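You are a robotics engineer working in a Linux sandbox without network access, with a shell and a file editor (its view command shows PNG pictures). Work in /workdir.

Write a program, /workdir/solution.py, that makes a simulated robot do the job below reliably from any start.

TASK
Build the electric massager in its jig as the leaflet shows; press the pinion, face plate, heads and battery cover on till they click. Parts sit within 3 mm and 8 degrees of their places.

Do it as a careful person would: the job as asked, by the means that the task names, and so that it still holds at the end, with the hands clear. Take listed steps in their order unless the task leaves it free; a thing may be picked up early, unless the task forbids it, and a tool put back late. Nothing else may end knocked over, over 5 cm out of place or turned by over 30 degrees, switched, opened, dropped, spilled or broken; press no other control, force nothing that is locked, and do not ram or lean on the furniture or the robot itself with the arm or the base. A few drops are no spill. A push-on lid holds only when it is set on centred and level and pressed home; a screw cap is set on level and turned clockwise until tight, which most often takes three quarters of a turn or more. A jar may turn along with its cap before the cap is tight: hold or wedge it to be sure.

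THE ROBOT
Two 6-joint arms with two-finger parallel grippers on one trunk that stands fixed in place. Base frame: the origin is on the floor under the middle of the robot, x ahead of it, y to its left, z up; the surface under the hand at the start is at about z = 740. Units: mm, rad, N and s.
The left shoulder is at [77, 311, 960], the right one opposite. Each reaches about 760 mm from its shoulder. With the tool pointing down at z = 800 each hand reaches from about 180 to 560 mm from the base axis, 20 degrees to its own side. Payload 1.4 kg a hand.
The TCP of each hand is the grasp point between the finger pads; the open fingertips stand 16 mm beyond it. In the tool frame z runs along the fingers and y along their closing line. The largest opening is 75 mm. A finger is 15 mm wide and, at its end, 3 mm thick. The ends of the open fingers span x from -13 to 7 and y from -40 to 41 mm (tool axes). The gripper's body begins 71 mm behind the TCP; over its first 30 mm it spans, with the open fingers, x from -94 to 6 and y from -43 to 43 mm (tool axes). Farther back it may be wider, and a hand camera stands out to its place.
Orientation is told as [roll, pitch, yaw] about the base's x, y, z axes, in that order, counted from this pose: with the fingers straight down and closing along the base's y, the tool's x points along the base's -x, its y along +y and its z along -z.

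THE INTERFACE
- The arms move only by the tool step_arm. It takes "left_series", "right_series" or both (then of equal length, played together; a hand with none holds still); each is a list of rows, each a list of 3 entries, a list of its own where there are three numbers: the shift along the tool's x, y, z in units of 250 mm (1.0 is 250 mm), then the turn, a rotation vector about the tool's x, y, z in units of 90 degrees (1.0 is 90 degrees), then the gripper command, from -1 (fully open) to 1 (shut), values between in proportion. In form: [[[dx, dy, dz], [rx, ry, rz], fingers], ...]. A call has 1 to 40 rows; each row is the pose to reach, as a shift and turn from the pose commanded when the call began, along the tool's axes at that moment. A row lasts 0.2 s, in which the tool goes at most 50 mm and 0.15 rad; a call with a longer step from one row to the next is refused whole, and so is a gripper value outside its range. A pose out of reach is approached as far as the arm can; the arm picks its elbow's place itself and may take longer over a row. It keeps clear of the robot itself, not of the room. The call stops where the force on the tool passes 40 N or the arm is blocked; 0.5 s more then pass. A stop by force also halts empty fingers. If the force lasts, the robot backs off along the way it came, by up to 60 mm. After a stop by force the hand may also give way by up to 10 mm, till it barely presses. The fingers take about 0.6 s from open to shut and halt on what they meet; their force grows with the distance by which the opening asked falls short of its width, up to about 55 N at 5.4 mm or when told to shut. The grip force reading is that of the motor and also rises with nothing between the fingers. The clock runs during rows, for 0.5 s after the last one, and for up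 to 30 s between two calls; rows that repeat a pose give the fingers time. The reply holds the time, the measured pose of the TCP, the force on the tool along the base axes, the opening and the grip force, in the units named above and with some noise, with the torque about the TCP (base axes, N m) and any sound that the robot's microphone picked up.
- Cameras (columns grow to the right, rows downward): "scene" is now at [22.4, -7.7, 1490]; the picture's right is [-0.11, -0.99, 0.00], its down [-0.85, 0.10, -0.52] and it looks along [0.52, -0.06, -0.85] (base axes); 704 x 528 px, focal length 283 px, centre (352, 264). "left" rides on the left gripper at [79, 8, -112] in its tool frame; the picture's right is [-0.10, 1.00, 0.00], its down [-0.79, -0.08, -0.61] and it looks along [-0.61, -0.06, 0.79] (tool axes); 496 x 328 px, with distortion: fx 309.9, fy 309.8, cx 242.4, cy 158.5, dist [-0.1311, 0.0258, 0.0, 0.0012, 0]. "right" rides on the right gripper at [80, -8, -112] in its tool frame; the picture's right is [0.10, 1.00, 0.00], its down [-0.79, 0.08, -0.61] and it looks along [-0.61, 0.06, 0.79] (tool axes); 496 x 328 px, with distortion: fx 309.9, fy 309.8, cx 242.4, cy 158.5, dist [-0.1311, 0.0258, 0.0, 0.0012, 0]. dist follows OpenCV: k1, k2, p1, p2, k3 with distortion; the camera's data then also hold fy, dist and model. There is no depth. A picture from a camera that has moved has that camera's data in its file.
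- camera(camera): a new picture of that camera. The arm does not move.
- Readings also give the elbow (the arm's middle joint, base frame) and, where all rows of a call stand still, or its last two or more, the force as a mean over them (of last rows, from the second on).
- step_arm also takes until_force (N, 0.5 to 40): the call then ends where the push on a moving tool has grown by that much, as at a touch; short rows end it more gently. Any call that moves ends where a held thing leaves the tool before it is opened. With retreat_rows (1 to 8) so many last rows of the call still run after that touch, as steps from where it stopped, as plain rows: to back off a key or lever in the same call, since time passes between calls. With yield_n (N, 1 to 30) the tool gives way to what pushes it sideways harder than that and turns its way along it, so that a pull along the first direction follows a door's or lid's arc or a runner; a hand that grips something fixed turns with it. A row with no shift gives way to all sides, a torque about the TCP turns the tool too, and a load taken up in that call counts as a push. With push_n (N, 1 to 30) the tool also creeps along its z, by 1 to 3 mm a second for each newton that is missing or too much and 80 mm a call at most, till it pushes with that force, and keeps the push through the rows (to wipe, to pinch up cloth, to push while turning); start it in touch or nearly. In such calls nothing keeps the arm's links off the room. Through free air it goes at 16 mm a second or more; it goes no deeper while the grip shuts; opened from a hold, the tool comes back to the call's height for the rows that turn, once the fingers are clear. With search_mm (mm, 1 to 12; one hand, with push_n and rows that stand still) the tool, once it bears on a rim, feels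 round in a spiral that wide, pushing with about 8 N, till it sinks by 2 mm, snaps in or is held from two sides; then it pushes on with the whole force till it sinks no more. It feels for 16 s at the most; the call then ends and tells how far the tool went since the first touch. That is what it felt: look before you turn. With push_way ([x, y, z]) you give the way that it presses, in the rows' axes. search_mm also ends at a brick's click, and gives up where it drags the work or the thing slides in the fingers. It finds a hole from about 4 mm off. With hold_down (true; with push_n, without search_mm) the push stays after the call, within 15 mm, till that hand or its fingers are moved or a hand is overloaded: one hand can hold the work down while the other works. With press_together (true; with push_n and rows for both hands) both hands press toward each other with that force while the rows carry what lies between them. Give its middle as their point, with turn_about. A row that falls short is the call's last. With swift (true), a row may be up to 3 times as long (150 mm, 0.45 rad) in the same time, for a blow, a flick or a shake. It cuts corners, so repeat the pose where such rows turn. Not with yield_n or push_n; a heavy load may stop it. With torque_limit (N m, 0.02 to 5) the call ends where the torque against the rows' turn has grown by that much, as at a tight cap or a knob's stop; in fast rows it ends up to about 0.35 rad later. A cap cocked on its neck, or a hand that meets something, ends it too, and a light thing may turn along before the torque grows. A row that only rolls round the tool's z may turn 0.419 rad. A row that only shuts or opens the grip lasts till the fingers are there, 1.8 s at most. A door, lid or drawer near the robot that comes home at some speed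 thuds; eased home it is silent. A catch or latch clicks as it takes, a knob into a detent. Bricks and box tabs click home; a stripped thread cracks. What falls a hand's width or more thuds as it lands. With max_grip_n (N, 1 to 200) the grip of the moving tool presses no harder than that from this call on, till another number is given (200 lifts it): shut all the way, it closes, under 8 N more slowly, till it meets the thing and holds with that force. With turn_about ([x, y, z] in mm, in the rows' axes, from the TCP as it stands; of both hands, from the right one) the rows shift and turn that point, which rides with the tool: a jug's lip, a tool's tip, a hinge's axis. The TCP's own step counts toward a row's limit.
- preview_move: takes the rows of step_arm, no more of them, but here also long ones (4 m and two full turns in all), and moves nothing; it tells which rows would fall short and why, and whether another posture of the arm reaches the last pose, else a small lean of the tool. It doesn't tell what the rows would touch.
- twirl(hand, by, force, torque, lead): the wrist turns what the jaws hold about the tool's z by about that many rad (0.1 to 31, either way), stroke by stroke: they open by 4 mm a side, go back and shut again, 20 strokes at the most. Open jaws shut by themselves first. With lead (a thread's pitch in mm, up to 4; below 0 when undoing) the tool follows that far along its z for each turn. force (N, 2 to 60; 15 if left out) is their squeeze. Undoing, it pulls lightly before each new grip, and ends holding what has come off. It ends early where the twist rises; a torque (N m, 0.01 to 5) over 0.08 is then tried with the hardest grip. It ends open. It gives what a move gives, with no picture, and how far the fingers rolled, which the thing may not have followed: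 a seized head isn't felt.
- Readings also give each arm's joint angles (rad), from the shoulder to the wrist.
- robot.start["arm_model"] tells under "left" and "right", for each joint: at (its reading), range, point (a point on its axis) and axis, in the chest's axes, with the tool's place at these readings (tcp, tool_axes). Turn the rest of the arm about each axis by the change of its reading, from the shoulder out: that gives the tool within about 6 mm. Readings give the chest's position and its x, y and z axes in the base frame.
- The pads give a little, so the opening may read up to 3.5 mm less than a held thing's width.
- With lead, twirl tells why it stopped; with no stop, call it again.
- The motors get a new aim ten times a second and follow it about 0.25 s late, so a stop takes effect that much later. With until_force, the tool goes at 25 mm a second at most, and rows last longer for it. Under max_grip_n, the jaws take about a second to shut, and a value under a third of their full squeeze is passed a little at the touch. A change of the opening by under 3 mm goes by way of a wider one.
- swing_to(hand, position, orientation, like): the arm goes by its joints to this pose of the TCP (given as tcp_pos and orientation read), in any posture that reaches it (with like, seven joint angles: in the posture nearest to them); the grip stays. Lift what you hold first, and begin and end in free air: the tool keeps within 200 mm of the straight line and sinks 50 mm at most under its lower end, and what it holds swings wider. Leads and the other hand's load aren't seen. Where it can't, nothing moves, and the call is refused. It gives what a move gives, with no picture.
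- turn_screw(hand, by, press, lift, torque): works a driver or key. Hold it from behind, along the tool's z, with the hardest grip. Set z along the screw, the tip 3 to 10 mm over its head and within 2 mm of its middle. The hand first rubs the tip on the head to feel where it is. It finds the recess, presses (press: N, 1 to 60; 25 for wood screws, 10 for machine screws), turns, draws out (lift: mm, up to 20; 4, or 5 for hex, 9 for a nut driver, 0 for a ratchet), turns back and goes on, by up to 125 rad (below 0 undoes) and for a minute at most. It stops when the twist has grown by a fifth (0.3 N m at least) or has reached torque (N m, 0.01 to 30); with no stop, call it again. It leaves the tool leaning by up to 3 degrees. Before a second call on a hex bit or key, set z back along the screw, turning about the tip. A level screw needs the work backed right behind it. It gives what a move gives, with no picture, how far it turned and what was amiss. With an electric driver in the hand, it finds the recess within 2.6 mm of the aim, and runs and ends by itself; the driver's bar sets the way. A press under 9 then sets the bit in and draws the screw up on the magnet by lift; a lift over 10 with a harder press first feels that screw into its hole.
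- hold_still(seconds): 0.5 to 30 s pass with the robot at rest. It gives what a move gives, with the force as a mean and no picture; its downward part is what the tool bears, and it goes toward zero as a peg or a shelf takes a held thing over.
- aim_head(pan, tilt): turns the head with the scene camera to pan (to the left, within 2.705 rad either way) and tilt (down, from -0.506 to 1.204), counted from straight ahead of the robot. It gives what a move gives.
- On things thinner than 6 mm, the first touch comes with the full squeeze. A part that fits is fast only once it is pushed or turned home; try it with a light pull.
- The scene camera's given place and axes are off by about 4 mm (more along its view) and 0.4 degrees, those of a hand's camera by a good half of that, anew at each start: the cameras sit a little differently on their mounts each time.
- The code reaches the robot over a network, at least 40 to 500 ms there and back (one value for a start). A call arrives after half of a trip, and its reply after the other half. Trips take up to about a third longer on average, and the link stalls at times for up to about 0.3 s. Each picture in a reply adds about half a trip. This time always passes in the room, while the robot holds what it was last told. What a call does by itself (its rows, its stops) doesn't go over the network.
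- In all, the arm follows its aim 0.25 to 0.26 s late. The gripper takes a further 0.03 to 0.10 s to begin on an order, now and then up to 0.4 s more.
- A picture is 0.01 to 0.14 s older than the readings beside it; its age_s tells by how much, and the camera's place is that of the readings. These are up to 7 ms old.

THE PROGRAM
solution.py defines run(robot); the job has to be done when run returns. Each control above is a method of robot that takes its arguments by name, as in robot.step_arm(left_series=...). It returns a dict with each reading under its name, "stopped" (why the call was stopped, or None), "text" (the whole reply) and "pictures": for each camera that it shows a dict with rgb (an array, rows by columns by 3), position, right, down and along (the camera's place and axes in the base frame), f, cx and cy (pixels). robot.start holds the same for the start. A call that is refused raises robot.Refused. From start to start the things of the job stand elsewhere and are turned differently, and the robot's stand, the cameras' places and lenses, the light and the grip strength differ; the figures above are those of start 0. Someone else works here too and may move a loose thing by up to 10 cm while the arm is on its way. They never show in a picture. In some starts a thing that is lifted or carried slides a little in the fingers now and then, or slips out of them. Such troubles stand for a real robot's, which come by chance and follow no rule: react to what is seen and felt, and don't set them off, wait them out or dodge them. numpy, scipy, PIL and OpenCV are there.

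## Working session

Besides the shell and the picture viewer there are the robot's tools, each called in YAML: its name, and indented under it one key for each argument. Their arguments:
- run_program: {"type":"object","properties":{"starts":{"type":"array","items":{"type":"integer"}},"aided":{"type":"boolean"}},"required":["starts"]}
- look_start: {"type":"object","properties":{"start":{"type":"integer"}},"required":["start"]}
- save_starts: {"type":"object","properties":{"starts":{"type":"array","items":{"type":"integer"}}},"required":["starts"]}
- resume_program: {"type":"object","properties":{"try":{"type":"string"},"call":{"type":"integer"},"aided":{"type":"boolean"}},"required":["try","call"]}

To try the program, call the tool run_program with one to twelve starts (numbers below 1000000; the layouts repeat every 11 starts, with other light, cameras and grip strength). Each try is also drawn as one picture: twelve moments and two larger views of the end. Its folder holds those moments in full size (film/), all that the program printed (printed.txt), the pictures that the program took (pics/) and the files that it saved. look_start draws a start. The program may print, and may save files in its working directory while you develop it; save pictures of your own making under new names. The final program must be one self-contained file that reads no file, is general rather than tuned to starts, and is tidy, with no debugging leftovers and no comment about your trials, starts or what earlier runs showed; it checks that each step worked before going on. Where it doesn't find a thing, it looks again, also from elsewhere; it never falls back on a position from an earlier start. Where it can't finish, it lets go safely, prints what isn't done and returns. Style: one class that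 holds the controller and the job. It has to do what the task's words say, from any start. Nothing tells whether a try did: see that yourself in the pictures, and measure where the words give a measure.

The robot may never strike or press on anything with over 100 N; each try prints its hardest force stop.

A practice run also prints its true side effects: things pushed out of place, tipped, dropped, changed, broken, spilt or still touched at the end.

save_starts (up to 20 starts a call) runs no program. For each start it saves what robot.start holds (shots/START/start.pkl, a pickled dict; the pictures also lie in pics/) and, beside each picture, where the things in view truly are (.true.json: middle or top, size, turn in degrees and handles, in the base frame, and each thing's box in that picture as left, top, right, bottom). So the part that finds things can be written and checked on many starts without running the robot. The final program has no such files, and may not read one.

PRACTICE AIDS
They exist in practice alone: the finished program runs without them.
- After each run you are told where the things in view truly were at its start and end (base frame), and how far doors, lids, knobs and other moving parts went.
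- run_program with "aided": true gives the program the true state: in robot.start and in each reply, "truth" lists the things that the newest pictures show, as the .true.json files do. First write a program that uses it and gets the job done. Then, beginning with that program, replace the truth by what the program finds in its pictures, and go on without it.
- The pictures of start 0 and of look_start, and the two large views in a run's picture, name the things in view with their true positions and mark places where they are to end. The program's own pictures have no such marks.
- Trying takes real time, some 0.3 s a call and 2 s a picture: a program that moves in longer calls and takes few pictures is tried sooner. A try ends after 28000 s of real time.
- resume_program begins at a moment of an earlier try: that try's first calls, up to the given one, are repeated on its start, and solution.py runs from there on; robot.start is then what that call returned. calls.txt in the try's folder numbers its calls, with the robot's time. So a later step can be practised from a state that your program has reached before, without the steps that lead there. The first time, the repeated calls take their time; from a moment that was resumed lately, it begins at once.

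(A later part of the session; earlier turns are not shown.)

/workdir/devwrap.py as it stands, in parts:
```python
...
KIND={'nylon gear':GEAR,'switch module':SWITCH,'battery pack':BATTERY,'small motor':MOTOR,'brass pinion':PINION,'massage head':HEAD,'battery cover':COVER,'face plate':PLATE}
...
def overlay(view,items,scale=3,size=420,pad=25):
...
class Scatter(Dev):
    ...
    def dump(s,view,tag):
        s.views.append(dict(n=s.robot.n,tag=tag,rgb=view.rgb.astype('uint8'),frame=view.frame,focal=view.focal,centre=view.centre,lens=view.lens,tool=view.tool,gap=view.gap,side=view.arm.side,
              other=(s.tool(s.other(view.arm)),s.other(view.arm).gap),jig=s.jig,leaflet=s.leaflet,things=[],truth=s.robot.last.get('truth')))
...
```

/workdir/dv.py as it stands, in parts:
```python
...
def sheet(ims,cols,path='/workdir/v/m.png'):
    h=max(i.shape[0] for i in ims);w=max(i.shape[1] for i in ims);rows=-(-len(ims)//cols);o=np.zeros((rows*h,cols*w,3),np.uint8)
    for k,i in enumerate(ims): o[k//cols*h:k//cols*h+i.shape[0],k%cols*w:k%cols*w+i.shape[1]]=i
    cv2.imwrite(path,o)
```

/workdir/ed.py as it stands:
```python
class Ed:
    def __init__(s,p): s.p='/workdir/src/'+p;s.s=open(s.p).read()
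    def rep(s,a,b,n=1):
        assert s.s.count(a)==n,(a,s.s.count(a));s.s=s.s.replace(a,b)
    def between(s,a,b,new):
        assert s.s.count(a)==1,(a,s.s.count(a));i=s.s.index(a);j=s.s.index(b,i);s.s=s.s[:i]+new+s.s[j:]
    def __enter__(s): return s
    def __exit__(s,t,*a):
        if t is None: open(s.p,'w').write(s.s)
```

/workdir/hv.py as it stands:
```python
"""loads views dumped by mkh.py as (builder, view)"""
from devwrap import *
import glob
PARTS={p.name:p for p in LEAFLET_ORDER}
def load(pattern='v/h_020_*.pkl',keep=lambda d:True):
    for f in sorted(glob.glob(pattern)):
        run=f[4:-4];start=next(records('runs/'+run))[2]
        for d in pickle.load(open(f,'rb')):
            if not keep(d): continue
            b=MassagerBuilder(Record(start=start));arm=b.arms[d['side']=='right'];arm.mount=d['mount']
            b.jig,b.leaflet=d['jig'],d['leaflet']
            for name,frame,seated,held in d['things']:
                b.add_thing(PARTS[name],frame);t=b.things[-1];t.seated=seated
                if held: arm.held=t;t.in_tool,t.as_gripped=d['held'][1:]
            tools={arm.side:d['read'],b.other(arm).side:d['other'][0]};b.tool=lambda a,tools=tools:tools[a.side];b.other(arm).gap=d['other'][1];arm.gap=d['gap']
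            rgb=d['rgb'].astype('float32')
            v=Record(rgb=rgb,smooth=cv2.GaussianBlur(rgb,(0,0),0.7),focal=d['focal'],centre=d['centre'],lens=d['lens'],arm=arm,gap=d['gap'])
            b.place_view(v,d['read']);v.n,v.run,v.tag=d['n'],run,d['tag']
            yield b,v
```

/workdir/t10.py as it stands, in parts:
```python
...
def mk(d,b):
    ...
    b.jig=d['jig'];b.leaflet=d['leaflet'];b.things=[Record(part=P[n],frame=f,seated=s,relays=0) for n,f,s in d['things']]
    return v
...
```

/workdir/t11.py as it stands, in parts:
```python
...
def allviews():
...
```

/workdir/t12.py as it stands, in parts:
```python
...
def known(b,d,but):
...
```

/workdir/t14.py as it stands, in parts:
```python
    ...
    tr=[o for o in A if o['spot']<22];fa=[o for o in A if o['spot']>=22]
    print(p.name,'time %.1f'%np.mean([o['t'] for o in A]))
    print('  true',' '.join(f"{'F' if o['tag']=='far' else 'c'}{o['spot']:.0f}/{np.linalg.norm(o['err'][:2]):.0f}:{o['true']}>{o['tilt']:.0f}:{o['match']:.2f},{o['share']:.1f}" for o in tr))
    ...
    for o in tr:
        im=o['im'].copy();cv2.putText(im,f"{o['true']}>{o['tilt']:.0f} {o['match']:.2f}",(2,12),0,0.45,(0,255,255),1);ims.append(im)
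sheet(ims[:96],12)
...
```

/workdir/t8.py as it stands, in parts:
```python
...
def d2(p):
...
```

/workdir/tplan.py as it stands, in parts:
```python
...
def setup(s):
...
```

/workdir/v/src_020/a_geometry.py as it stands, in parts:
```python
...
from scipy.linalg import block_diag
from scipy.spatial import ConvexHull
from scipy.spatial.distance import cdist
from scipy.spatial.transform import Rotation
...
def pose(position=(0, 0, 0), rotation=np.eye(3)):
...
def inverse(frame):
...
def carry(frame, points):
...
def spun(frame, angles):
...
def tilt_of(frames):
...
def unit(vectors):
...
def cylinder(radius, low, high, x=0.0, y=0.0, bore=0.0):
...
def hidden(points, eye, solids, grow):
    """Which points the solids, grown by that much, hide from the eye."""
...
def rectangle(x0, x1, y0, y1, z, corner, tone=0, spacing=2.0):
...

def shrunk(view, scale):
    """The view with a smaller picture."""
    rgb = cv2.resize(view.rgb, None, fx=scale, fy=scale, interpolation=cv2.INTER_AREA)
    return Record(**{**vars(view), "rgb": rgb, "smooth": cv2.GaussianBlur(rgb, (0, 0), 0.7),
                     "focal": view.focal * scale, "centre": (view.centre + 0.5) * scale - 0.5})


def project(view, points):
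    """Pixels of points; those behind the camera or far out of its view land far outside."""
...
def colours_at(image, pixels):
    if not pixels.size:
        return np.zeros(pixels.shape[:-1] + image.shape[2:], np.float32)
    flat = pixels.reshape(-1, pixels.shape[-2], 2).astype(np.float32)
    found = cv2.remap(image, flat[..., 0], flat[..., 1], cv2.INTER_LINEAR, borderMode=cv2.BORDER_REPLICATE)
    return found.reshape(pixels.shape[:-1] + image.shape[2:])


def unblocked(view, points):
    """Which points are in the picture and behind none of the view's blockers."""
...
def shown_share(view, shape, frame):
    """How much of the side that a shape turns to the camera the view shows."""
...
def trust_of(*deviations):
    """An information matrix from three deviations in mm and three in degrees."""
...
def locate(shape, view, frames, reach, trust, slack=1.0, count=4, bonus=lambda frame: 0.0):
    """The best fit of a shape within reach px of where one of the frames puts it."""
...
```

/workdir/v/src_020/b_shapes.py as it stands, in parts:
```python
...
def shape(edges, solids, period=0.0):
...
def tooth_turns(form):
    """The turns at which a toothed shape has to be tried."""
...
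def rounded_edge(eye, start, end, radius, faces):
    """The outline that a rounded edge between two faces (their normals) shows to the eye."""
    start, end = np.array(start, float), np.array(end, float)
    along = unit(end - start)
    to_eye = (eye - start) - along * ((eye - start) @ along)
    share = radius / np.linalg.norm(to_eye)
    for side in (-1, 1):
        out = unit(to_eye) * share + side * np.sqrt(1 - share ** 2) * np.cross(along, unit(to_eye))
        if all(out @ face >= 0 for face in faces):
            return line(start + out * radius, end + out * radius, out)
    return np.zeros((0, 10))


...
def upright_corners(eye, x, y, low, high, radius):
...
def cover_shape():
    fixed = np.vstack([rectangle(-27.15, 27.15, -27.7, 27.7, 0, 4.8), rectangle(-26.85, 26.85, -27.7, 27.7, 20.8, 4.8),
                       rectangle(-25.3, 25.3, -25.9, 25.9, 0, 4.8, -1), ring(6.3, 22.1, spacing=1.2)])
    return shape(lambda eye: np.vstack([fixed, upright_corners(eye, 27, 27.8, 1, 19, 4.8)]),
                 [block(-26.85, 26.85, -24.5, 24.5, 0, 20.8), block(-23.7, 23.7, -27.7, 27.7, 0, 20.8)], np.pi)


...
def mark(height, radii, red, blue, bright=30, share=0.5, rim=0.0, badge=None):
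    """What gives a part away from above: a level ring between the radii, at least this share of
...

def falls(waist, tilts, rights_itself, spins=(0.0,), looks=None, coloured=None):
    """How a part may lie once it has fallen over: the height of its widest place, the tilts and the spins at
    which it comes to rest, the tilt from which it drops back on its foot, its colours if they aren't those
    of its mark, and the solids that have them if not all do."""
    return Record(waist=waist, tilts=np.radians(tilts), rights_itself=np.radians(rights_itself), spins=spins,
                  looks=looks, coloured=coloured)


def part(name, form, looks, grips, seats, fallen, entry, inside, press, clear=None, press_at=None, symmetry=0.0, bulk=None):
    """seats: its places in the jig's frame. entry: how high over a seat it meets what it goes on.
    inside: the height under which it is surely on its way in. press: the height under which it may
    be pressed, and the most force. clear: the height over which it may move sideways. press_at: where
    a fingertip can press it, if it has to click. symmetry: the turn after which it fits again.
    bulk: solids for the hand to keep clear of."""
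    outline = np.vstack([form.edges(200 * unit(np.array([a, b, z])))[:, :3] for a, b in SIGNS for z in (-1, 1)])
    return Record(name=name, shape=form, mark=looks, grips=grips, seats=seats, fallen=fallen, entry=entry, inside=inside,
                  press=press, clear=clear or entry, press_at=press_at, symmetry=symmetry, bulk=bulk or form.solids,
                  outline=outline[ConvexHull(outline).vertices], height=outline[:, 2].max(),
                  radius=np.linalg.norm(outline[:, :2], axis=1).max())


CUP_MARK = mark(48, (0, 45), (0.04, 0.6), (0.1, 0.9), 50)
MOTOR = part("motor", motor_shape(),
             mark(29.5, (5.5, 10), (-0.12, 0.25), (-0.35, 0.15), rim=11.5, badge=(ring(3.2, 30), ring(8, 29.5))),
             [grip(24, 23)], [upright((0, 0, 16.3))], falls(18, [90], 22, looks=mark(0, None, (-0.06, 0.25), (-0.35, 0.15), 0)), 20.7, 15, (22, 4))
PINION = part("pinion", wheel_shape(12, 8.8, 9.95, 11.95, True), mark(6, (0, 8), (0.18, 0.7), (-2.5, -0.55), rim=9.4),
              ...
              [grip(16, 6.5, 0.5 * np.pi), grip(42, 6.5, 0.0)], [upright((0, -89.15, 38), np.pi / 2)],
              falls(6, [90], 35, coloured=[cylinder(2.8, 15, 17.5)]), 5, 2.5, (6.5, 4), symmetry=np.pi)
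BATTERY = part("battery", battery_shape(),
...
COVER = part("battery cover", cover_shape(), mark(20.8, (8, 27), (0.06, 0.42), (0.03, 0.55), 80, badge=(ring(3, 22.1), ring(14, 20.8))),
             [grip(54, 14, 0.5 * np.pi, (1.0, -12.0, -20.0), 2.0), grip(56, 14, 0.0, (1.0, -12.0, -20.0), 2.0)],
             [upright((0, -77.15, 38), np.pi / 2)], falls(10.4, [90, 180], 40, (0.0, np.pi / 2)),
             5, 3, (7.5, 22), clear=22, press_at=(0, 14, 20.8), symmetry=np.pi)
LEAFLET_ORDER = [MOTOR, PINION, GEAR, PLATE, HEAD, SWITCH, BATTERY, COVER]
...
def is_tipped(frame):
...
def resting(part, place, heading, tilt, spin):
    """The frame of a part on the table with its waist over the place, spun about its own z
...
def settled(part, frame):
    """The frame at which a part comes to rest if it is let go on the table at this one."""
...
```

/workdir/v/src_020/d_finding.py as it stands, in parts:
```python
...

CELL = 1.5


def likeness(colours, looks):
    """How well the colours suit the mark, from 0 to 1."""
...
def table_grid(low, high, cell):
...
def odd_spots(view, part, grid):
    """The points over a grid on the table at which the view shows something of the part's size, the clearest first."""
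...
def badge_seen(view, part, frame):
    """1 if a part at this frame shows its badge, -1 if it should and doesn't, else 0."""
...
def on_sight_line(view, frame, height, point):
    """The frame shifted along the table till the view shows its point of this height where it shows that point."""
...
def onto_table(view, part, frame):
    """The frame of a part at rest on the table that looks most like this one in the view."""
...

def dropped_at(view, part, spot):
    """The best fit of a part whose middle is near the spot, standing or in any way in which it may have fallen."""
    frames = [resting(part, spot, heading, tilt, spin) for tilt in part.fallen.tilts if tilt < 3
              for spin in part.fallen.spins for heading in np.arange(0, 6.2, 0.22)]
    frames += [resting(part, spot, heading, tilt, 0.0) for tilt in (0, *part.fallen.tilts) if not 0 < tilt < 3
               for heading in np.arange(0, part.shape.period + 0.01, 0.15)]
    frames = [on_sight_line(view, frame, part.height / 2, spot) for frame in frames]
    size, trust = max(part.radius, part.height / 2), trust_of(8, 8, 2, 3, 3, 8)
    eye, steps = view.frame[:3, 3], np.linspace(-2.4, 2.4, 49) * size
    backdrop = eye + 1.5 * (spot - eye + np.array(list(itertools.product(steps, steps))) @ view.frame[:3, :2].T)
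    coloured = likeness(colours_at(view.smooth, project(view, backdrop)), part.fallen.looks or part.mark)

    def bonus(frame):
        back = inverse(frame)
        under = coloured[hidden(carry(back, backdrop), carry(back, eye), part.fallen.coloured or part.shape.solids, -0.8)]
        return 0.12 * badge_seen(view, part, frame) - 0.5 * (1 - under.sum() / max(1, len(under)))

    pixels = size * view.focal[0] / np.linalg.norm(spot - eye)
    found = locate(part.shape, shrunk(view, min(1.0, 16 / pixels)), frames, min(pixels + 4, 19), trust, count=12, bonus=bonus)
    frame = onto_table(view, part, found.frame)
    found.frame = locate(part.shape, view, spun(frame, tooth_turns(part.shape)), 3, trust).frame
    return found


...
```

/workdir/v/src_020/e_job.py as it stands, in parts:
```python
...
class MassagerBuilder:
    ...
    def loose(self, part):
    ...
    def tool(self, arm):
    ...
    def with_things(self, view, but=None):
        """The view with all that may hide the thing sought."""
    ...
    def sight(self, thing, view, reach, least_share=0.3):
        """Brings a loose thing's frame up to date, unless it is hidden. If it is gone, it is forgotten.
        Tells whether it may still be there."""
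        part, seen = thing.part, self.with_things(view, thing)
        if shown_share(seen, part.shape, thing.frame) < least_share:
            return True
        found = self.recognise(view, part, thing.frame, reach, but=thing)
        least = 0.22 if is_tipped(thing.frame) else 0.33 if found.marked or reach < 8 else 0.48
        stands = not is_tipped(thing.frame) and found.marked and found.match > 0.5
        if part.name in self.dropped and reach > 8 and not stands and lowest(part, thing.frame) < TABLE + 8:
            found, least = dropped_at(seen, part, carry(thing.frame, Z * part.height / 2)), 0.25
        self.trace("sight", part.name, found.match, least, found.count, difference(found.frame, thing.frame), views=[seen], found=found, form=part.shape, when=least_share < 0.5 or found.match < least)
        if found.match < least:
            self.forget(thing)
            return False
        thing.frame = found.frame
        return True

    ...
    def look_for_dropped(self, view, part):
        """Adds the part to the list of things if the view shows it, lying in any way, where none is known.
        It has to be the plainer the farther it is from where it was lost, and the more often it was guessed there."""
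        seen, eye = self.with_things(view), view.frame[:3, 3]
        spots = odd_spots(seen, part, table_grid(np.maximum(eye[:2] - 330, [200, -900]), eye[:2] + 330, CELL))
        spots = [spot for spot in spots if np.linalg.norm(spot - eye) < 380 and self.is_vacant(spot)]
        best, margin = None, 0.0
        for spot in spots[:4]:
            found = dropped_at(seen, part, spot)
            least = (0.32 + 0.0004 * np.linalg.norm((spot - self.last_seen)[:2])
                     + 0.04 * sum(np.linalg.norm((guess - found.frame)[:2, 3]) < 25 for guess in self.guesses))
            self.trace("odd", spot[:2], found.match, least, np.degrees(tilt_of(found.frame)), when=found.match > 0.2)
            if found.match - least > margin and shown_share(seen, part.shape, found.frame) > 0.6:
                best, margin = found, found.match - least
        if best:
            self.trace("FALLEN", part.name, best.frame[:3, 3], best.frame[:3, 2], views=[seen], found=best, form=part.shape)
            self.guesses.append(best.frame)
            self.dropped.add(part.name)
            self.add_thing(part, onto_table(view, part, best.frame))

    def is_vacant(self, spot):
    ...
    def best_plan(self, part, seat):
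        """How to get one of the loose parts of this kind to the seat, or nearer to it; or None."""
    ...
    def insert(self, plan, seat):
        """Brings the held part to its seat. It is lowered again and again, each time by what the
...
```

View /workdir/v/m.png

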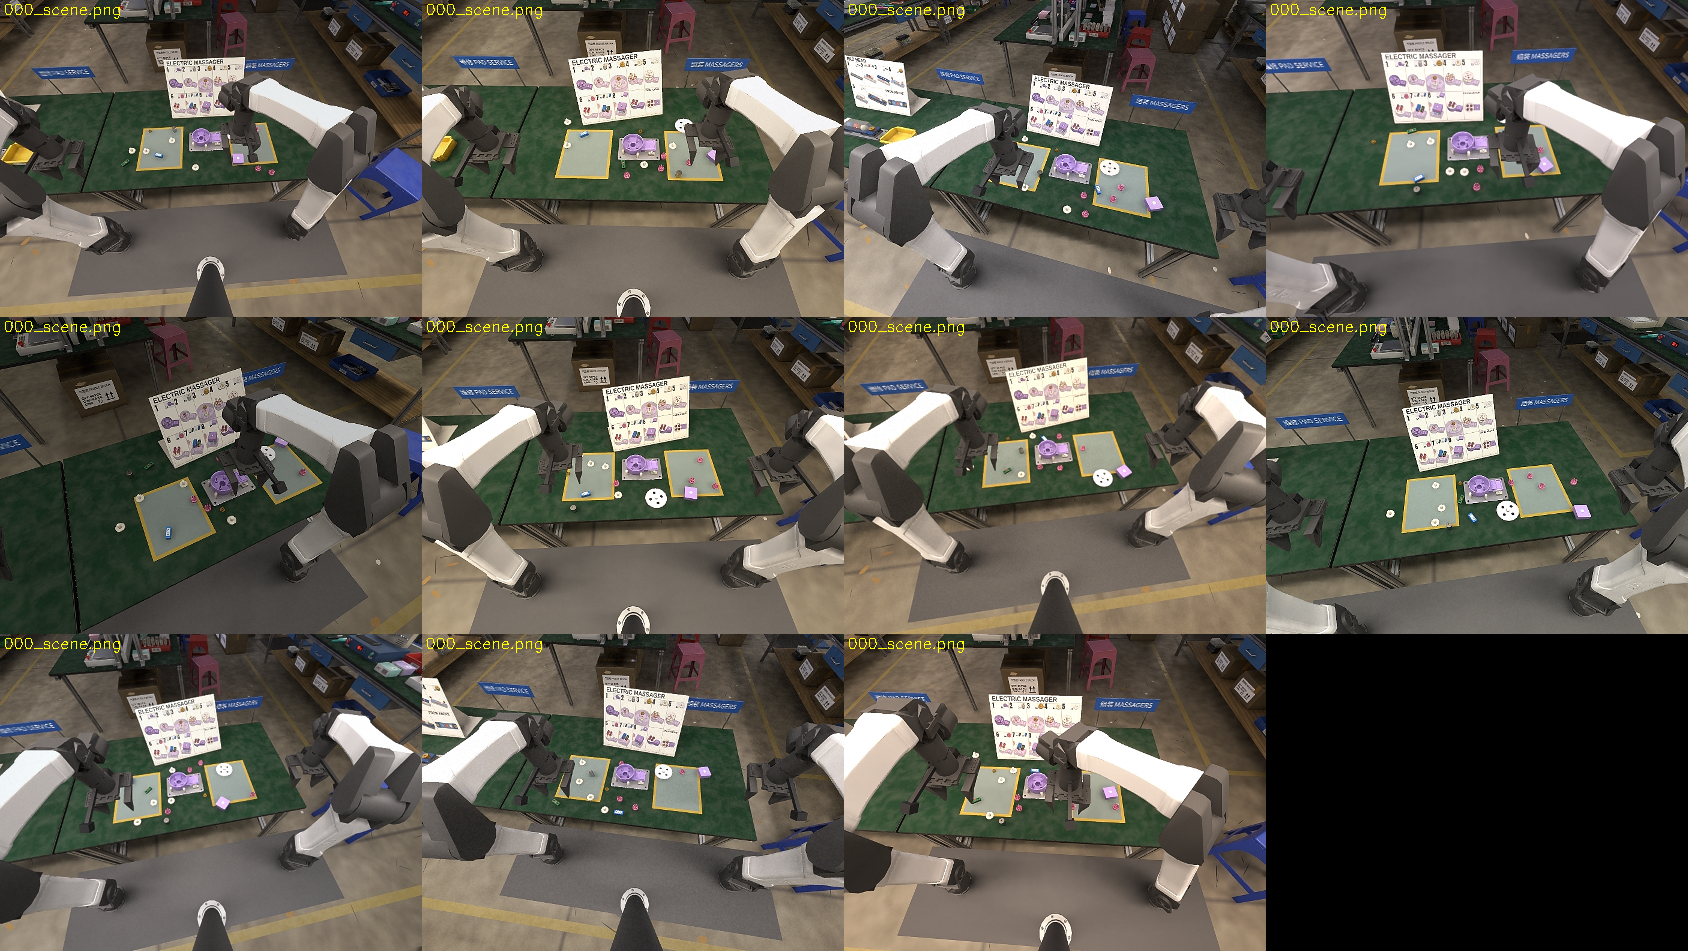

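```bash
cd /workdir && cat t11.py; cat > /tmp/e2.py <<'EOF'
import sys; sys.path.insert(0,'/workdir')
from ed import Ed
with Ed('d_finding.py') as e:
    e.rep('''def dropped_at(view, part, spot):''','''def strangeness(view, points, spot, size):
    """How unlike the table round a thing of this size at the spot the view shows the points, from 0 to 1."""
    def tints(points):
        return np.log(colours_at(view.smooth, project(view, points)) + 15) @ [[1, 0, 0], [-1, -1, 0.25], [0, 1, 0]]

    around = table_grid(spot[:2] - 2 * size - 80, spot[:2] + 2 * size + 80, 4.0).reshape(-1, 3)
    around = around[np.linalg.norm(np.cross(around - spot, unit(spot - view.frame[:3, 3])), axis=1) > 1.8 * size]
    distances, _ = KDTree(tints(around[unblocked(view, around)]).reshape(-1, 3)).query(tints(points), [4])
    return np.clip(distances[:, 0] / 0.05 - 0.7, 0, 1)


def dropped_at(view, part, spot):''')
    e.between('''    eye, steps = view.frame''','''    pixels = size *''','''    eye, steps = view.frame[:3, 3], np.linspace(-2, 2, 49) * size
    backdrop = spot + np.array(list(itertools.product(steps, steps))) @ view.frame[:3, :2].T
    backdrop = backdrop[unblocked(view, backdrop)]
    strange = strangeness(view, backdrop, spot, size)
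    coloured = likeness(colours_at(view.smooth, project(view, backdrop)), part.fallen.looks or part.mark)
    backdrop = eye + 1.5 * (backdrop - eye)

    def bonus(frame):
        back = inverse(frame)
        under, tinted = (hidden(carry(back, backdrop), carry(back, eye), solids, -0.3)
                         for solids in (part.shape.solids, part.fallen.coloured or part.shape.solids))
        overlap = strange[under].sum() / (1 + under.sum() + strange[~under].sum())
        return 0.12 * badge_seen(view, part, frame) + WEIGHT * (overlap - 0.6) - 0.4 * (1 - coloured[tinted].sum() / max(1, tinted.sum()))

''')
    e.rep('''    return found


def jig_in_scene''','''    found.mask=(backdrop,strange)
    return found


def jig_in_scene''')
    e.rep('CELL = 1.5\n','CELL = 1.5\nWEIGHT = 0.8\n')
with Ed('a_geometry.py') as e:
    e.rep('from scipy.spatial import ConvexHull\n','from scipy.spatial import ConvexHull, KDTree\n')
with Ed('b_shapes.py') as e:
    e.rep("share = radius / np.linalg.norm(to_eye)","share = min(1.0, radius / np.linalg.norm(to_eye))")
EOF
python3 /tmp/e2.py; grep -n cdist src/*.py
cat > t20.py <<'EOF'
"""dropped_at on true and false spots: python3 t20.py HALF names"""
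from t12 import *
import hv
b=setup(0);out=[];half=int(sys.argv[1])
def cases():
    for d in allviews():
        v=mk(d,b)
        for t in d['all']:
            c=np.array(t['centre']);part=KIND[t['name']]
            if part.name not in sys.argv[2] or np.linalg.norm(c-v.frame[:3,3])>(380 if d['tag']=='far' else 200): continue
            if t['tilt']<=3 and (d['tag']=='far' or np.linalg.norm(c-v.tool[:3,3])>70): continue
            known(b,d,t);yield b,v,part,c,t['tilt'],d['tag']=='far'
    if 'motor' in sys.argv[2]:
        for bb,v in hv.load('v/h_020_start48.pkl',lambda d:d['n']>58 and d['n']<100):
            bb.things=[t for t in bb.things if t.part is not MOTOR];yield bb,v,MOTOR,np.array([635,12,752.]),90,True
    for f,part,c,tilt in (('v/fv43.pkl',MOTOR,None,90),('v/fv42.pkl',COVER,None,180)):
        pass
cnt=collections.Counter()
for i,(bb,v,part,c,tilt,far) in enumerate(cases()):
    if i%2!=half: continue
    eye=v.frame[:3,3];seen=bb.with_things(v)
    vis=unblocked(seen,c+12*np.array([[1,0,0],[-1,0,0],[0,1,0],[0,-1,0],[0,0,1]])).mean()==1
    if not vis and part is not MOTOR: continue
    cnt[part.name,far,tilt>3]+=1
    if cnt[part.name,far,tilt>3]>(30 if part is MOTOR else 5 if tilt>3 else 2): continue
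    if far:
        spots=odd_spots(seen,part,table_grid(np.maximum(eye[:2]-330,[200,-900]),eye[:2]+330,CELL))
        spots=[s for s in spots if np.linalg.norm(s-eye)<380 and bb.is_vacant(s)][:4 if part is MOTOR else 3]
    else: spots=[c+[3,-4,0]]*int(vis)
    for k,s in enumerate(spots):
        t0=time.time();f=dropped_at(seen,part,s);fr=onto_table(v,part,f.frame);mid=carry(fr,Z*part.height/2)
        w=Record(**vars(seen));w.rgb=v.rgb.copy();im=overlay(seen,[(part.shape,f.frame)],size=130,pad=14)
        w.rgb*=0.3
        for p,x in zip(project(v,f.mask[0]).round().astype(int),f.mask[1]): cv2.circle(w.rgb,tuple(p),1,(60+195*float(x),)*3,-1)
        im=np.vstack([im,overlay(w,[(part.shape,f.frame)],size=130,pad=14)])
        out.append(dict(i=i,tag='far' if far else 'c',name=part.name,k=k,spot=np.linalg.norm((s-c)[:2]),err=mid-c,true=tilt,tilt=np.degrees(tilt_of(f.frame)),match=f.match,shown=shown_share(seen,part.shape,f.frame),t=time.time()-t0,im=im))
pickle.dump(out,open(f'v/t20_{half}.pkl','wb'))
EOF
cat > t21.py <<'EOF'
from t12 import *
O=sum([pickle.load(open(f'v/t20_{h}.pkl','rb')) for h in (0,1)],[]);ims=[]
for p in LEAFLET_ORDER:
    A=[o for o in O if o['name']==p.name]
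    if not A: continue
    tr=[o for o in A if o['spot']<22];fa=sorted([o for o in A if o['spot']>=22],key=lambda o:-o['match'])
    print(p.name,'time %.1f'%np.mean([o['t'] for o in A]))
    print('  true',' '.join(f"{o['tag'][0]}{np.linalg.norm(o['err'][:2]):.0f}:{o['true']}>{o['tilt']:.0f}:{o['match']:.2f}" for o in tr))
    print('  false',' '.join(f"{o['match']:.2f},{o['shown']:.1f}" for o in fa[:9]))
    if p.name in sys.argv[1]:
      for o in sorted(tr,key=lambda o:o['match'])[:int(sys.argv[2])]+fa[:int(sys.argv[3])]:
        im=o['im'].copy();cv2.putText(im,f"{o['true']}>{o['tilt']:.0f} {o['match']:.2f}",(2,12),0,0.45,(0,255,255) if o['spot']<22 else (0,0,255),1);ims.append(im)
if ims: sheet(ims,12)
EOF
export OMP_NUM_THREADS=1; time (python3 t20.py 0 motor & python3 t20.py 1 motor; wait); python3 t21.py motor 28 8
```

```text
from t10 import *
def allviews():
    import glob
    for d in sorted(glob.glob('runs/019_*')):
        V=pickle.load(open(d+'/views.pkl','rb'));seen={}
        for v in V:
            for t in v['truth'] or []: seen[t['name'],round(t['centre'][0]/6),round(t['centre'][1]/6)]=t
        for v in V: v['all']=[t for t in seen.values() if t['name'] in KIND];v['run']=int(d.split('start')[-1]);yield v
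if __name__=='__main__':
    b=setup(0);ims=[];done=set()
    for d in allviews():
        v=mk(d,b)
        for t in d['all']:
            c=np.array(t['centre']);key=(d['run'],t['name'],c[0]//9,c[1]//9)
            if t['tilt']>3 and d['tag']==t['name'] and key not in done and np.linalg.norm(c-v.tool[:3,3])<70 and in_picture(v,project(v,c)):
                done.add(key);p=project(v,c).astype(int);im=np.pad(d['rgb'],((70,70),(70,70),(0,0)))[p[1]:p[1]+140,p[0]:p[0]+140][::-1,::-1,::-1]
                im=cv2.resize(np.ascontiguousarray(im),(200,200));cv2.putText(im,f"{d['run']} {t['name'].split()[-1]} {t['tilt']}",(2,14),0,0.5,(0,255,255),1);ims.append(im)
    sheet(ims,7)
src/a_geometry.py:10:from scipy.spatial.distance import cdist
motor time 1.7
  true f6:90>90:0.58 c4:90>91:0.40 c5:0>1:0.48 c2:0>2:0.37 c2:0>3:0.40 f0:90>91:0.45 c2:90>91:0.51 f4:90>90:0.20 f2:90>89:0.35 c2:90>90:0.44 c4:0>1:0.28 f9:90>91:0.34 c1:90>92:0.31 c4:0>1:0.49 c4:0>2:0.46 c3:0>2:0.31 c1:90>90:0.49 c0:90>90:0.50 c3:0>1:0.41 f4:90>90:0.09 f5:90>90:0.21
  false 0.46,1.0 0.43,0.0 0.43,0.0 0.42,0.7 0.41,0.3 0.33,1.0 0.27,0.5 0.27,0.6 0.26,0.0
real	2m4.871s
user	3m29.872s
sys	0m4.370s
```

View /workdir/v/m.png

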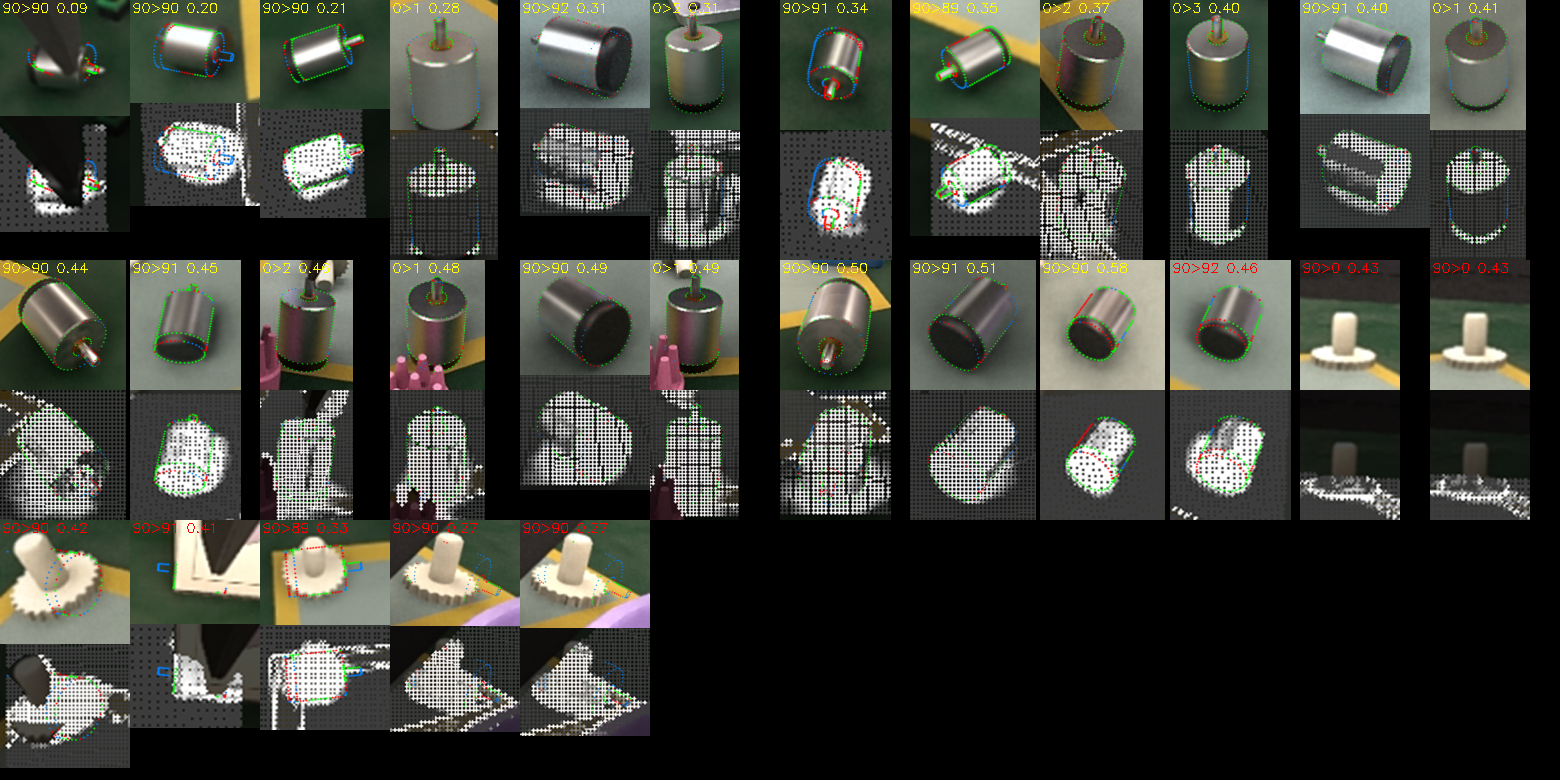

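```bash
cd /workdir && cat > /tmp/e3.py <<'EOF'
import sys; sys.path.insert(0,'/workdir')
from ed import Ed
with Ed('d_finding.py') as e:
    e.rep("spot[:2] + 2 * size + 80, 4.0)","spot[:2] + 2 * size + 80, 2.0)")
    e.rep(".query(tints(points), [4])",".query(tints(points), [6])")
    e.rep('''    pixels = size * view.focal[0] / np.linalg.norm(spot - eye)
    found = locate(part.shape, shrunk(view, min(1.0, 16 / pixels)),''','''    pixels = size * view.focal[0] / np.linalg.norm(spot - eye)
    found = locate(part.shape, brightened(view, min(1.0, 16 / pixels)),''')
with Ed('a_geometry.py') as e:
    e.rep('from scipy.spatial.distance import cdist\n','')
    e.rep('''def shrunk(view, scale):
    """The view with a smaller picture."""
    rgb = cv2.resize(view.rgb, None,''','''def brightened(view, scale):
    """The view with its picture scaled, and with more contrast in the dark."""
    rgb = cv2.resize(20 * np.sqrt(view.rgb + 4), None,''')
EOF
python3 /tmp/e3.py; sed -i 's/for bb,v in hv.load(\(.*\)):$/for bb,v in hv.load(\1):/; s/bb.things=\[t for t in bb.things if t.part is not MOTOR\];yield/bb.things=[t for t in bb.things if t.part is not MOTOR];bb.trace=lambda *a,**k:0;bb.take_stock(v,v.frame[:3,3],450);yield/' t20.py
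export OMP_NUM_THREADS=1; A="motor pinion gear head switch battery cover"; time (python3 t20.py 0 "$A" & python3 t20.py 1 "$A"; wait); python3 t21.py "motor switch" 14 4
```

```text
motor time 1.7
  true f6:90>90:0.49 c2:90>93:0.28 c3:0>2:0.33 f0:90>91:0.49 c1:90>91:0.53 c2:90>90:0.53 f6:90>90:0.26 f5:90>90:0.51 f14:90>90:0.44 c4:90>91:0.36 c4:0>1:0.53 c5:0>1:0.53 c4:0>2:0.52 c2:0>2:0.43 c2:0>1:0.42 c2:90>91:0.56 f2:90>89:0.36 f2:90>89:0.45 c0:90>90:0.56 c4:0>1:0.25 c3:0>1:0.44 f9:90>91:0.36
  false 0.70,0.0 0.66,0.0 0.57,0.0 0.53,0.0 0.48,1.0 0.47,0.3 0.30,0.0 0.28,0.2 0.26,0.6
pinion time 1.1
  true f4:180>179:0.57 c2:180>179:0.47 f4:109>109:0.67 c4:109>108:0.74 c5:109>110:0.86 c1:109>109:0.72 c2:0>2:0.55 c2:0>1:0.66 c7:0>1:0.72 c6:0>1:0.77 c2:180>178:0.60 c3:109>108:0.43 c1:109>108:0.50
  false 0.16,0.9 0.00,1.0 0.00,1.0 0.00,1.0
gear time 1.7
  true c4:0>0:0.74 c4:0>1:0.86 c2:116>117:0.51 f2:180>180:0.22 f2:180>180:0.26 c5:180>180:0.22 c7:180>180:0.15 c4:180>180:0.29 c1:116>117:0.23 f2:116>116:0.36 f3:116>117:0.31 f5:116>116:0.78 c4:116>117:0.52 c2:116>116:0.73 c4:0>0:0.73 c4:0>0:0.77 c5:116>117:0.59 f2:116>116:0.89 c1:116>117:0.85 f4:116>117:0.35 c3:180>180:0.35 f2:116>117:0.27 f3:116>116:0.13
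  false 0.38,0.4 0.21,0.6 0.00,0.9 0.00,0.9 0.00,0.8 0.00,0.8 0.00,1.0 0.00,1.0 0.00,0.9
head time 10.2
  true c2:0>0:0.77 c3:0>0:0.80 f4:102>102:0.37 f2:102>104:0.32 f2:102>104:0.06 f2:103>104:0.39 f2:103>104:0.29 f2:103>104:0.65 c2:103>103:0.67 c4:102>100:0.54 c3:102>101:0.62 f2:167>174:0.71 c2:103>103:0.41 c5:103>102:0.58 f0:180>180:0.63 c1:0>0:0.97 c2:0>0:0.92 f2:103>104:0.57 f7:103>2:0.15 c5:103>100:0.71 c11:103>102:0.31 f2:103>103:0.42 f2:103>103:0.18 f2:180>179:0.73 f1:180>180:0.74 c2:180>179:0.90 c1:180>179:0.94 c1:180>180:0.77
  false 0.11,1.0 0.00,1.0 0.00,1.0 0.00,1.0 0.00,0.9 0.00,1.0 0.00,1.0 0.00,1.0 0.00,1.0
switch time 1.8
  true c1:0>1:0.77 c1:0>0:0.84 c6:0>1:0.69 c6:0>1:0.88 f3:90>89:0.07 c6:90>92:0.06
  false 0.00,1.0 0.00,1.0
battery time 4.0
  true f2:90>91:0.92 f2:90>91:0.97 c2:90>90:0.83 c2:90>90:0.86 c1:90>90:0.97 c4:90>179:0.84 c3:90>90:0.84 c1:0>1:0.78 f0:180>179:0.95 f5:180>90:0.62 c4:0>0:0.89 c6:180>179:0.81 c5:180>180:0.84 f3:180>178:0.62
  false 0.84,1.0 0.80,1.0 0.23,0.8 0.00,0.5 0.00,1.0 0.00,1.0
battery cover time 6.0
  true c1:0>1:0.73 c4:0>0:0.90 c4:180>179:0.71 c1:0>1:1.00 c8:0>1:0.98 f2:180>176:0.70 c3:180>178:0.58
  false 0.00,1.0
real	8m26.676s
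user	14m31.491s
sys	0m20.512s
```

View /workdir/v/m.png

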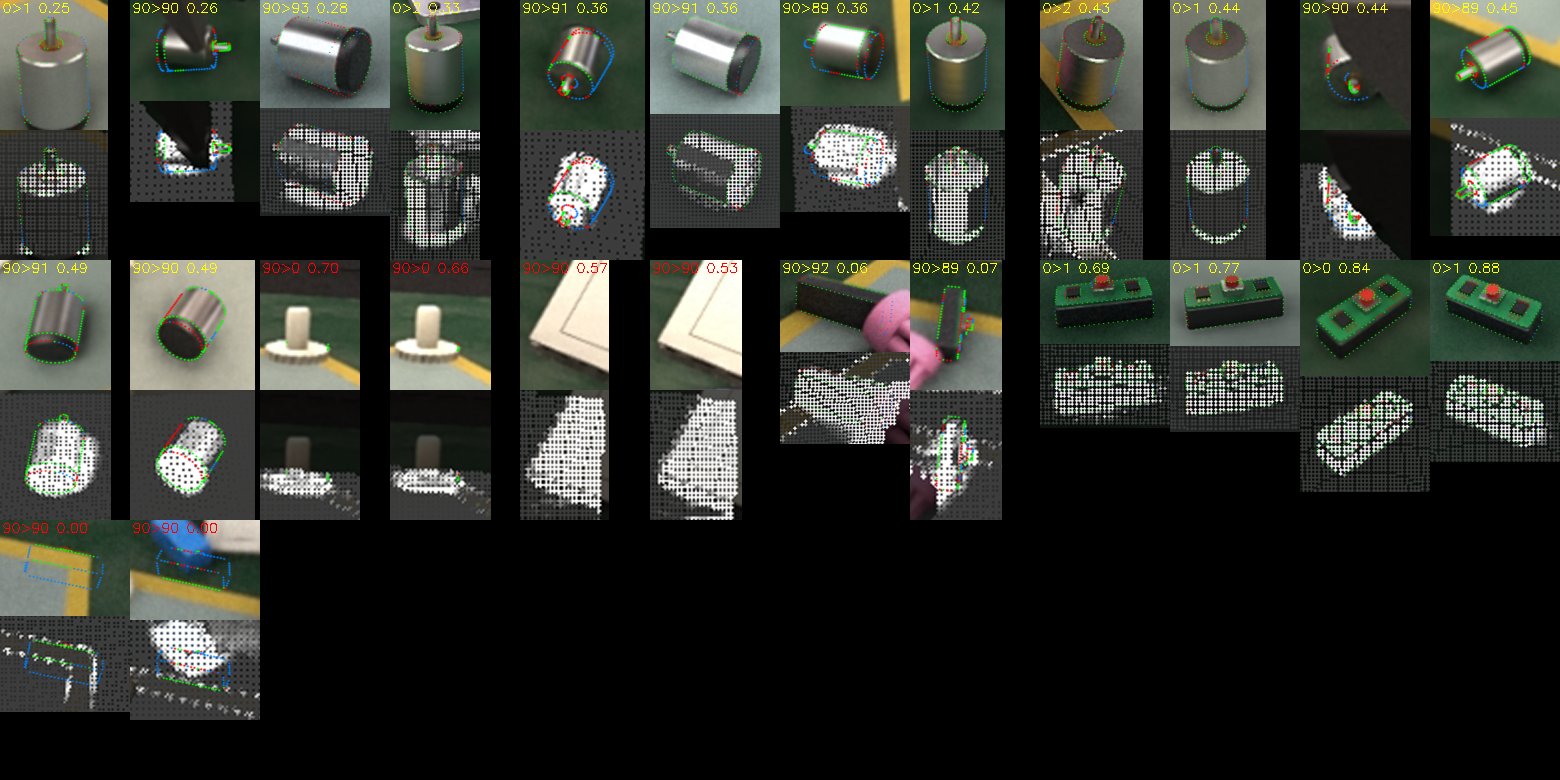

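```bash
cd /workdir && cat > /tmp/e4.py <<'EOF'
import sys; sys.path.insert(0,'/workdir')
from ed import Ed
with Ed('d_finding.py') as e:
    e.between('def dropped_at(','def jig_in_scene','''def dropped_at(view, part, spot):
    """The best fit of a part whose middle is near the spot, standing or in any way in which it may have fallen.
    Its outline, the patch that differs from the table and its colours all count."""
    eye, size = view.frame[:3, 3], max(part.radius, part.height / 2)
    steps = np.linspace(-2, 2, 49) * size
    screen = spot + np.array(list(itertools.product(steps, steps))) @ view.frame[:3, :2].T
    screen = screen[unblocked(view, screen)]
    strange = strangeness(view, screen, spot, size)
    coloured = likeness(colours_at(view.smooth, project(view, screen)), part.fallen.looks or part.mark)
    if strange @ coloured < 25:
        return Record(frame=pose(spot), match=0.0, count=0)

    def bonus(frame):
        under = hidden(carry(inverse(frame), 1.5 * screen - 0.5 * eye), carry(inverse(frame), eye), part.shape.solids, -0.3)
        overlap = strange[under].sum() / (1 + under.sum() + strange[~under].sum())
        return 0.8 * overlap + 0.4 * coloured[under].sum() / (1 + under.sum()) + 0.12 * badge_seen(view, part, frame) - 0.6

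    frames = [resting(part, spot, heading, tilt, spin) for tilt in part.fallen.tilts if tilt < 3
              for spin in part.fallen.spins for heading in np.arange(0, 6.2, 0.22)]
    frames += [resting(part, spot, heading, tilt, 0.0) for tilt in (0, *part.fallen.tilts) if not 0 < tilt < 3
               for heading in np.arange(0, part.shape.period + 0.01, 0.15)]
    frames = [on_sight_line(view, frame, part.height / 2, spot) for frame in frames]
    pixels, trust = size * view.focal[0] / np.linalg.norm(spot - eye), trust_of(8, 8, 2, 3, 3, 8)
    found = locate(part.shape, brightened(view, min(1.0, 16 / pixels)), frames, min(pixels + 4, 19), trust, count=12, bonus=bonus)
    frame = onto_table(view, part, found.frame)
    found.frame = locate(part.shape, view, spun(frame, tooth_turns(part.shape)), 3, trust).frame
    return found


''')
    e.rep('WEIGHT = 0.8\n','')
with Ed('b_shapes.py') as e:
    e.between('def falls(','def part(','''def falls(waist, tilts, rights_itself, spins=(0.0,), looks=None):
    """How a part may lie once it has fallen over: the height of its widest place, the tilts and the spins at
    which it comes to rest, the tilt from which it drops back on its foot, and its colours if they aren't
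    those of its mark."""
    return Record(waist=waist, tilts=np.radians(tilts), rights_itself=np.radians(rights_itself), spins=spins, looks=looks)


''')
    e.rep('''MOTOR = part("motor"''','''GREY = mark(0, None, (-0.06, 0.25), (-0.35, 0.15), 0)
MOTOR = part("motor"''')
    e.rep("looks=mark(0, None, (-0.06, 0.25), (-0.35, 0.15), 0))","looks=GREY)")
    e.rep("coloured=[cylinder(2.8, 15, 17.5)])","looks=GREY)")
    e.rep('''    fixed = np.vstack([rectangle(-27.15, 27.15, -27.7, 27.7, 0, 4.8), rectangle(-26.85, 26.85, -27.7, 27.7, 20.8, 4.8),''','''    fixed = np.vstack([rectangle(-27.15, 27.15, -28.05, 28.05, 0, 4.8), rectangle(-26.85, 26.85, -27.85, 27.85, 20.8, 4.8),''')
    e.rep("upright_corners(eye, 27, 27.8, 1, 19, 4.8)","upright_corners(eye, 27.1, 28.1, 1, 19, 4.8)")
with Ed('e_job.py') as e:
    e.rep("carry(thing.frame, Z * part.height / 2)), 0.25","carry(thing.frame, Z * part.height / 2)), 0.42")
    e.rep('''            least = (0.32 + 0.0004 * np.linalg.norm((spot - self.last_seen)[:2])
                     + 0.04 * sum(''','''            least = (0.44 + 0.0004 * np.linalg.norm((spot - self.last_seen)[:2])
                     + 0.08 * sum(''')
    e.rep("for spot in spots[:4]:","for spot in spots[:6]:")
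EOF
python3 /tmp/e4.py; cat tplan.py | head -40; cat t8.py
```

```text
from devwrap import *
LF=pickle.load(open('v/leaflets.pkl','rb'))
def setup(s):
    b=MassagerBuilder(Record(start=pickle.load(open(f'shots/{s}/start.pkl','rb'))))
    b.jig=pose([T.JIG[s][0],T.JIG[s][1]+28,740]);b.leaflet=LF[[k for k in LF if k%11==s][0]]
    b.things=[Record(part=KIND[t['name']],frame=upright([*t['centre'][:2],740],np.radians(t['yaw'])),seated=False,relays=0) for t in T.things(s) if t['name'] in KIND]
    b.on_table=[b.jig[:2,3]]+[t.frame[:2,3] for t in b.things]
    return b
def desc(p):
    if p is None: return 'NONE'
    g=p.goal@p.grasp
    return f"{p.thing.part.name[-5:]}{'' if p.seated else '>'+str(p.goal[:2,3].astype(int))} {p.arm.side[0]} w{p.hold.width} L{np.degrees(p.lean[0]):.0f} y{np.degrees(np.arctan2(-g[0,1],g[1,1])):.0f} r{p.room[0]:.0f}/{p.room[1]:.0f} s{int(p.shown)} m{p.merit:.1f}"
if __name__=='__main__':
  for s in map(int,sys.argv[1:]):
    b=setup(s);t0=time.time();out=[]
    def sd(p): out.append(desc(p));p.thing.frame=p.goal;p.thing.relays+=1
    b.carry_out=sd;b.lay_out();out.append('|')
    for part in LEAFLET_ORDER:
        for seat in part.seats:
            for k in range(3):
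                if not b.loose(part): break
                p=b.best_plan(part,b.jig@seat)
                if not p: out.append(part.name+' NONE');t=b.loose(part)[0];t.frame=b.jig@seat;t.seated=True;break
                if p.seated: out.append(desc(p));p.thing.frame=b.jig@seat;p.thing.seated=True;break
                sd(p)
    print('==',s,'; '.join(out),round(time.time()-t0,1))
from tplan import *
rng=np.random.default_rng(1)
def d2(p):
    if p is None: return 'NONE'
    return f"{p.arm.side[0]} {np.degrees(tilt_of(p.source)):.0f}>{np.degrees(tilt_of(p.goal)):.0f} {'S' if p.seated else ''} L{np.degrees(p.lean).round().astype(int)} r{p.room[0]:.0f}/{p.room[1]:.0f} m{p.merit:.1f}"
for part in [LEAFLET_ORDER[int(k)] for k in sys.argv[1:]]:
  for tilt in part.fallen.tilts:
    for trial in range(3):
        b=setup([0,5,9][trial]);t=b.loose(part)[0];b.things=[x for x in b.things if x is t or x.part is not part]
        t.frame=resting(part,t.frame[:3,3],rng.uniform(0,6.28),tilt,rng.choice(part.fallen.spins));out=[];t0=time.time()
        for k in range(6):
            p=b.best_plan(part,b.jig@part.seats[0]);out.append(d2(p))
            if p is None or p.seated: break
            t.frame=settled(part,p.goal);t.relays+=1
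            if not is_tipped(t.frame): break
        print(part.name,t.frame[:2,3].round(),' | '.join(out),round(time.time()-t0),flush=True)
```

```bash
cd /workdir && cat > t22.py <<'EOF'
from tplan import *
from t8 import d2
for s,place in ((4,(635,12)),(4,(600,100)),(0,(640,200)),(0,(500,-5+150)),(5,(450,100)))[int(os.environ['H'])::2]:
  for heading in np.arange(0,6.2,0.785):
    b=setup(s);t=b.loose(MOTOR)[0];t.frame=resting(MOTOR,np.array([*place,740.]),heading,np.pi/2,0);out=[];t0=time.time()
    for k in range(4):
        p=b.best_plan(MOTOR,b.jig@MOTOR.seats[0]);out.append(d2(p))
        if p is None or p.seated: break
        t.frame=settled(MOTOR,p.goal);t.relays+=1
        if not is_tipped(t.frame): break
    print(s,place,round(np.degrees(heading)),' | '.join(out),round(time.time()-t0),flush=True)
EOF
export OMP_NUM_THREADS=1; time (H=0 python3 t22.py > /tmp/a.txt & H=1 python3 t22.py >/tmp/b.txt; wait); cat /tmp/a.txt /tmp/b.txt
```

```text
4 (635, 12) 0 l 90>90  L[42 42] r8/9 m2.2 | r 90>0  L[46 44] r8/7 m2.3 2
4 (635, 12) 45 r 90>90  L[42 42] r8/5 m2.2 | l 90>0  L[42 48] r4/12 m2.2 2
4 (635, 12) 90 NONE 2
4 (635, 12) 135 l 90>90  L[42 42] r8/9 m2.2 | l 90>0  L[46 44] r8/7 m2.3 2
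4 (635, 12) 180 l 90>90  L[42 42] r8/9 m2.2 | r 90>0  L[46 44] r8/7 m2.3 2
4 (635, 12) 225 r 90>90  L[42 42] r8/9 m2.2 | r 90>0  L[46 44] r8/7 m2.3 2
4 (635, 12) 270 NONE 2
4 (635, 12) 315 l 90>90  L[42 42] r8/9 m2.3 | r 90>0  L[46 44] r8/7 m2.3 2
0 (640, 200) 0 l 90>90  L[34 34] r8/9 m2.3 | r 90>0  L[46 44] r8/7 m2.3 3
0 (640, 200) 45 l 90>90  L[38 38] r8/9 m2.3 | r 90>0  L[46 44] r8/7 m2.3 4
0 (640, 200) 90 NONE 2
0 (640, 200) 135 l 90>90  L[34 34] r8/9 m2.3 | l 90>0  L[46 44] r8/7 m2.3 3
0 (640, 200) 180 l 90>90  L[34 34] r8/9 m2.3 | r 90>0  L[46 44] r8/7 m2.3 2
0 (640, 200) 225 l 90>90  L[38 38] r8/9 m2.3 | l 90>0  L[46 44] r8/7 m2.3 3
0 (640, 200) 270 NONE 2
0 (640, 200) 315 l 90>90  L[34 34] r8/9 m2.3 | r 90>0  L[46 44] r8/7 m2.3 5
5 (450, 100) 0 l 90>90  L[22 22] r5/10 m2.3 | r 90>0  L[46 44] r8/7 m2.3 5
5 (450, 100) 45 l 90>90  L[22 22] r8/10 m2.3 | r 90>0  L[46 44] r8/7 m2.3 5
5 (450, 100) 90 l 90>0  L[46 44] r8/7 m2.3 0
5 (450, 100) 135 l 90>0  L[46 44] r8/7 m2.3 0
5 (450, 100) 180 l 90>0  L[46 44] r6/7 m2.3 0
5 (450, 100) 225 l 90>90  L[22 22] r8/10 m2.3 | r 90>0  L[46 44] r8/7 m2.3 11
5 (450, 100) 270 r 90>0  L[46 44] r4/7 m2.3 0
5 (450, 100) 315 l 90>90  L[22 22] r9/10 m2.3 | r 90>0  L[46 44] r8/7 m2.3 5
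4 (600, 100) 0 l 90>90  L[30 30] r8/9 m2.3 | r 90>0  L[46 44] r8/7 m2.3 2
4 (600, 100) 45 l 90>90  L[34 34] r5/4 m2.3 | r 90>0  L[46 44] r8/7 m2.3 4
4 (600, 100) 90 l 90>90  L[54 54] r1/1 m2.0 | r 90>0  L[46 44] r8/7 m2.3 5
4 (600, 100) 135 l 90>90  L[30 30] r8/9 m2.3 | r 90>0  L[46 44] r8/7 m2.3 3
4 (600, 100) 180 l 90>90  L[30 30] r8/9 m2.3 | r 90>0  L[46 44] r8/7 m2.3 2
4 (600, 100) 225 l 90>0  L[42 48] r5/12 m2.0 0
4 (600, 100) 270 l 90>90  L[54 54] r1/1 m2.0 | r 90>0  L[46 44] r8/7 m2.3 8
4 (600, 100) 315 l 90>90  L[30 30] r8/9 m2.3 | r 90>0  L[46 44] r8/7 m2.3 2
0 (500, 145) 0 l 90>90  L[22 22] r9/10 m2.3 | r 90>0  L[46 44] r8/7 m2.3 3
0 (500, 145) 45 l 90>90  L[22 22] r9/10 m2.3 | r 90>0  L[46 44] r8/7 m2.3 4
0 (500, 145) 90 l 90>4  L[42 44] r4/6 m2.3 0
0 (500, 145) 135 l 90>0  L[46 44] r8/6 m2.3 0
0 (500, 145) 180 l 90>0  L[46 44] r8/6 m2.3 0
0 (500, 145) 225 l 90>0  L[42 48] r3/12 m2.3 0
0 (500, 145) 270 l 90>90  L[22 22] r9/10 m2.3 | r 90>0  L[46 44] r8/7 m2.3 4
0 (500, 145) 315 l 90>90  L[22 22] r9/10 m2.3 | r 90>0  L[46 44] r8/7 m2.3 4
real	1m10.003s
user	1m27.468s
sys	0m7.726s
```

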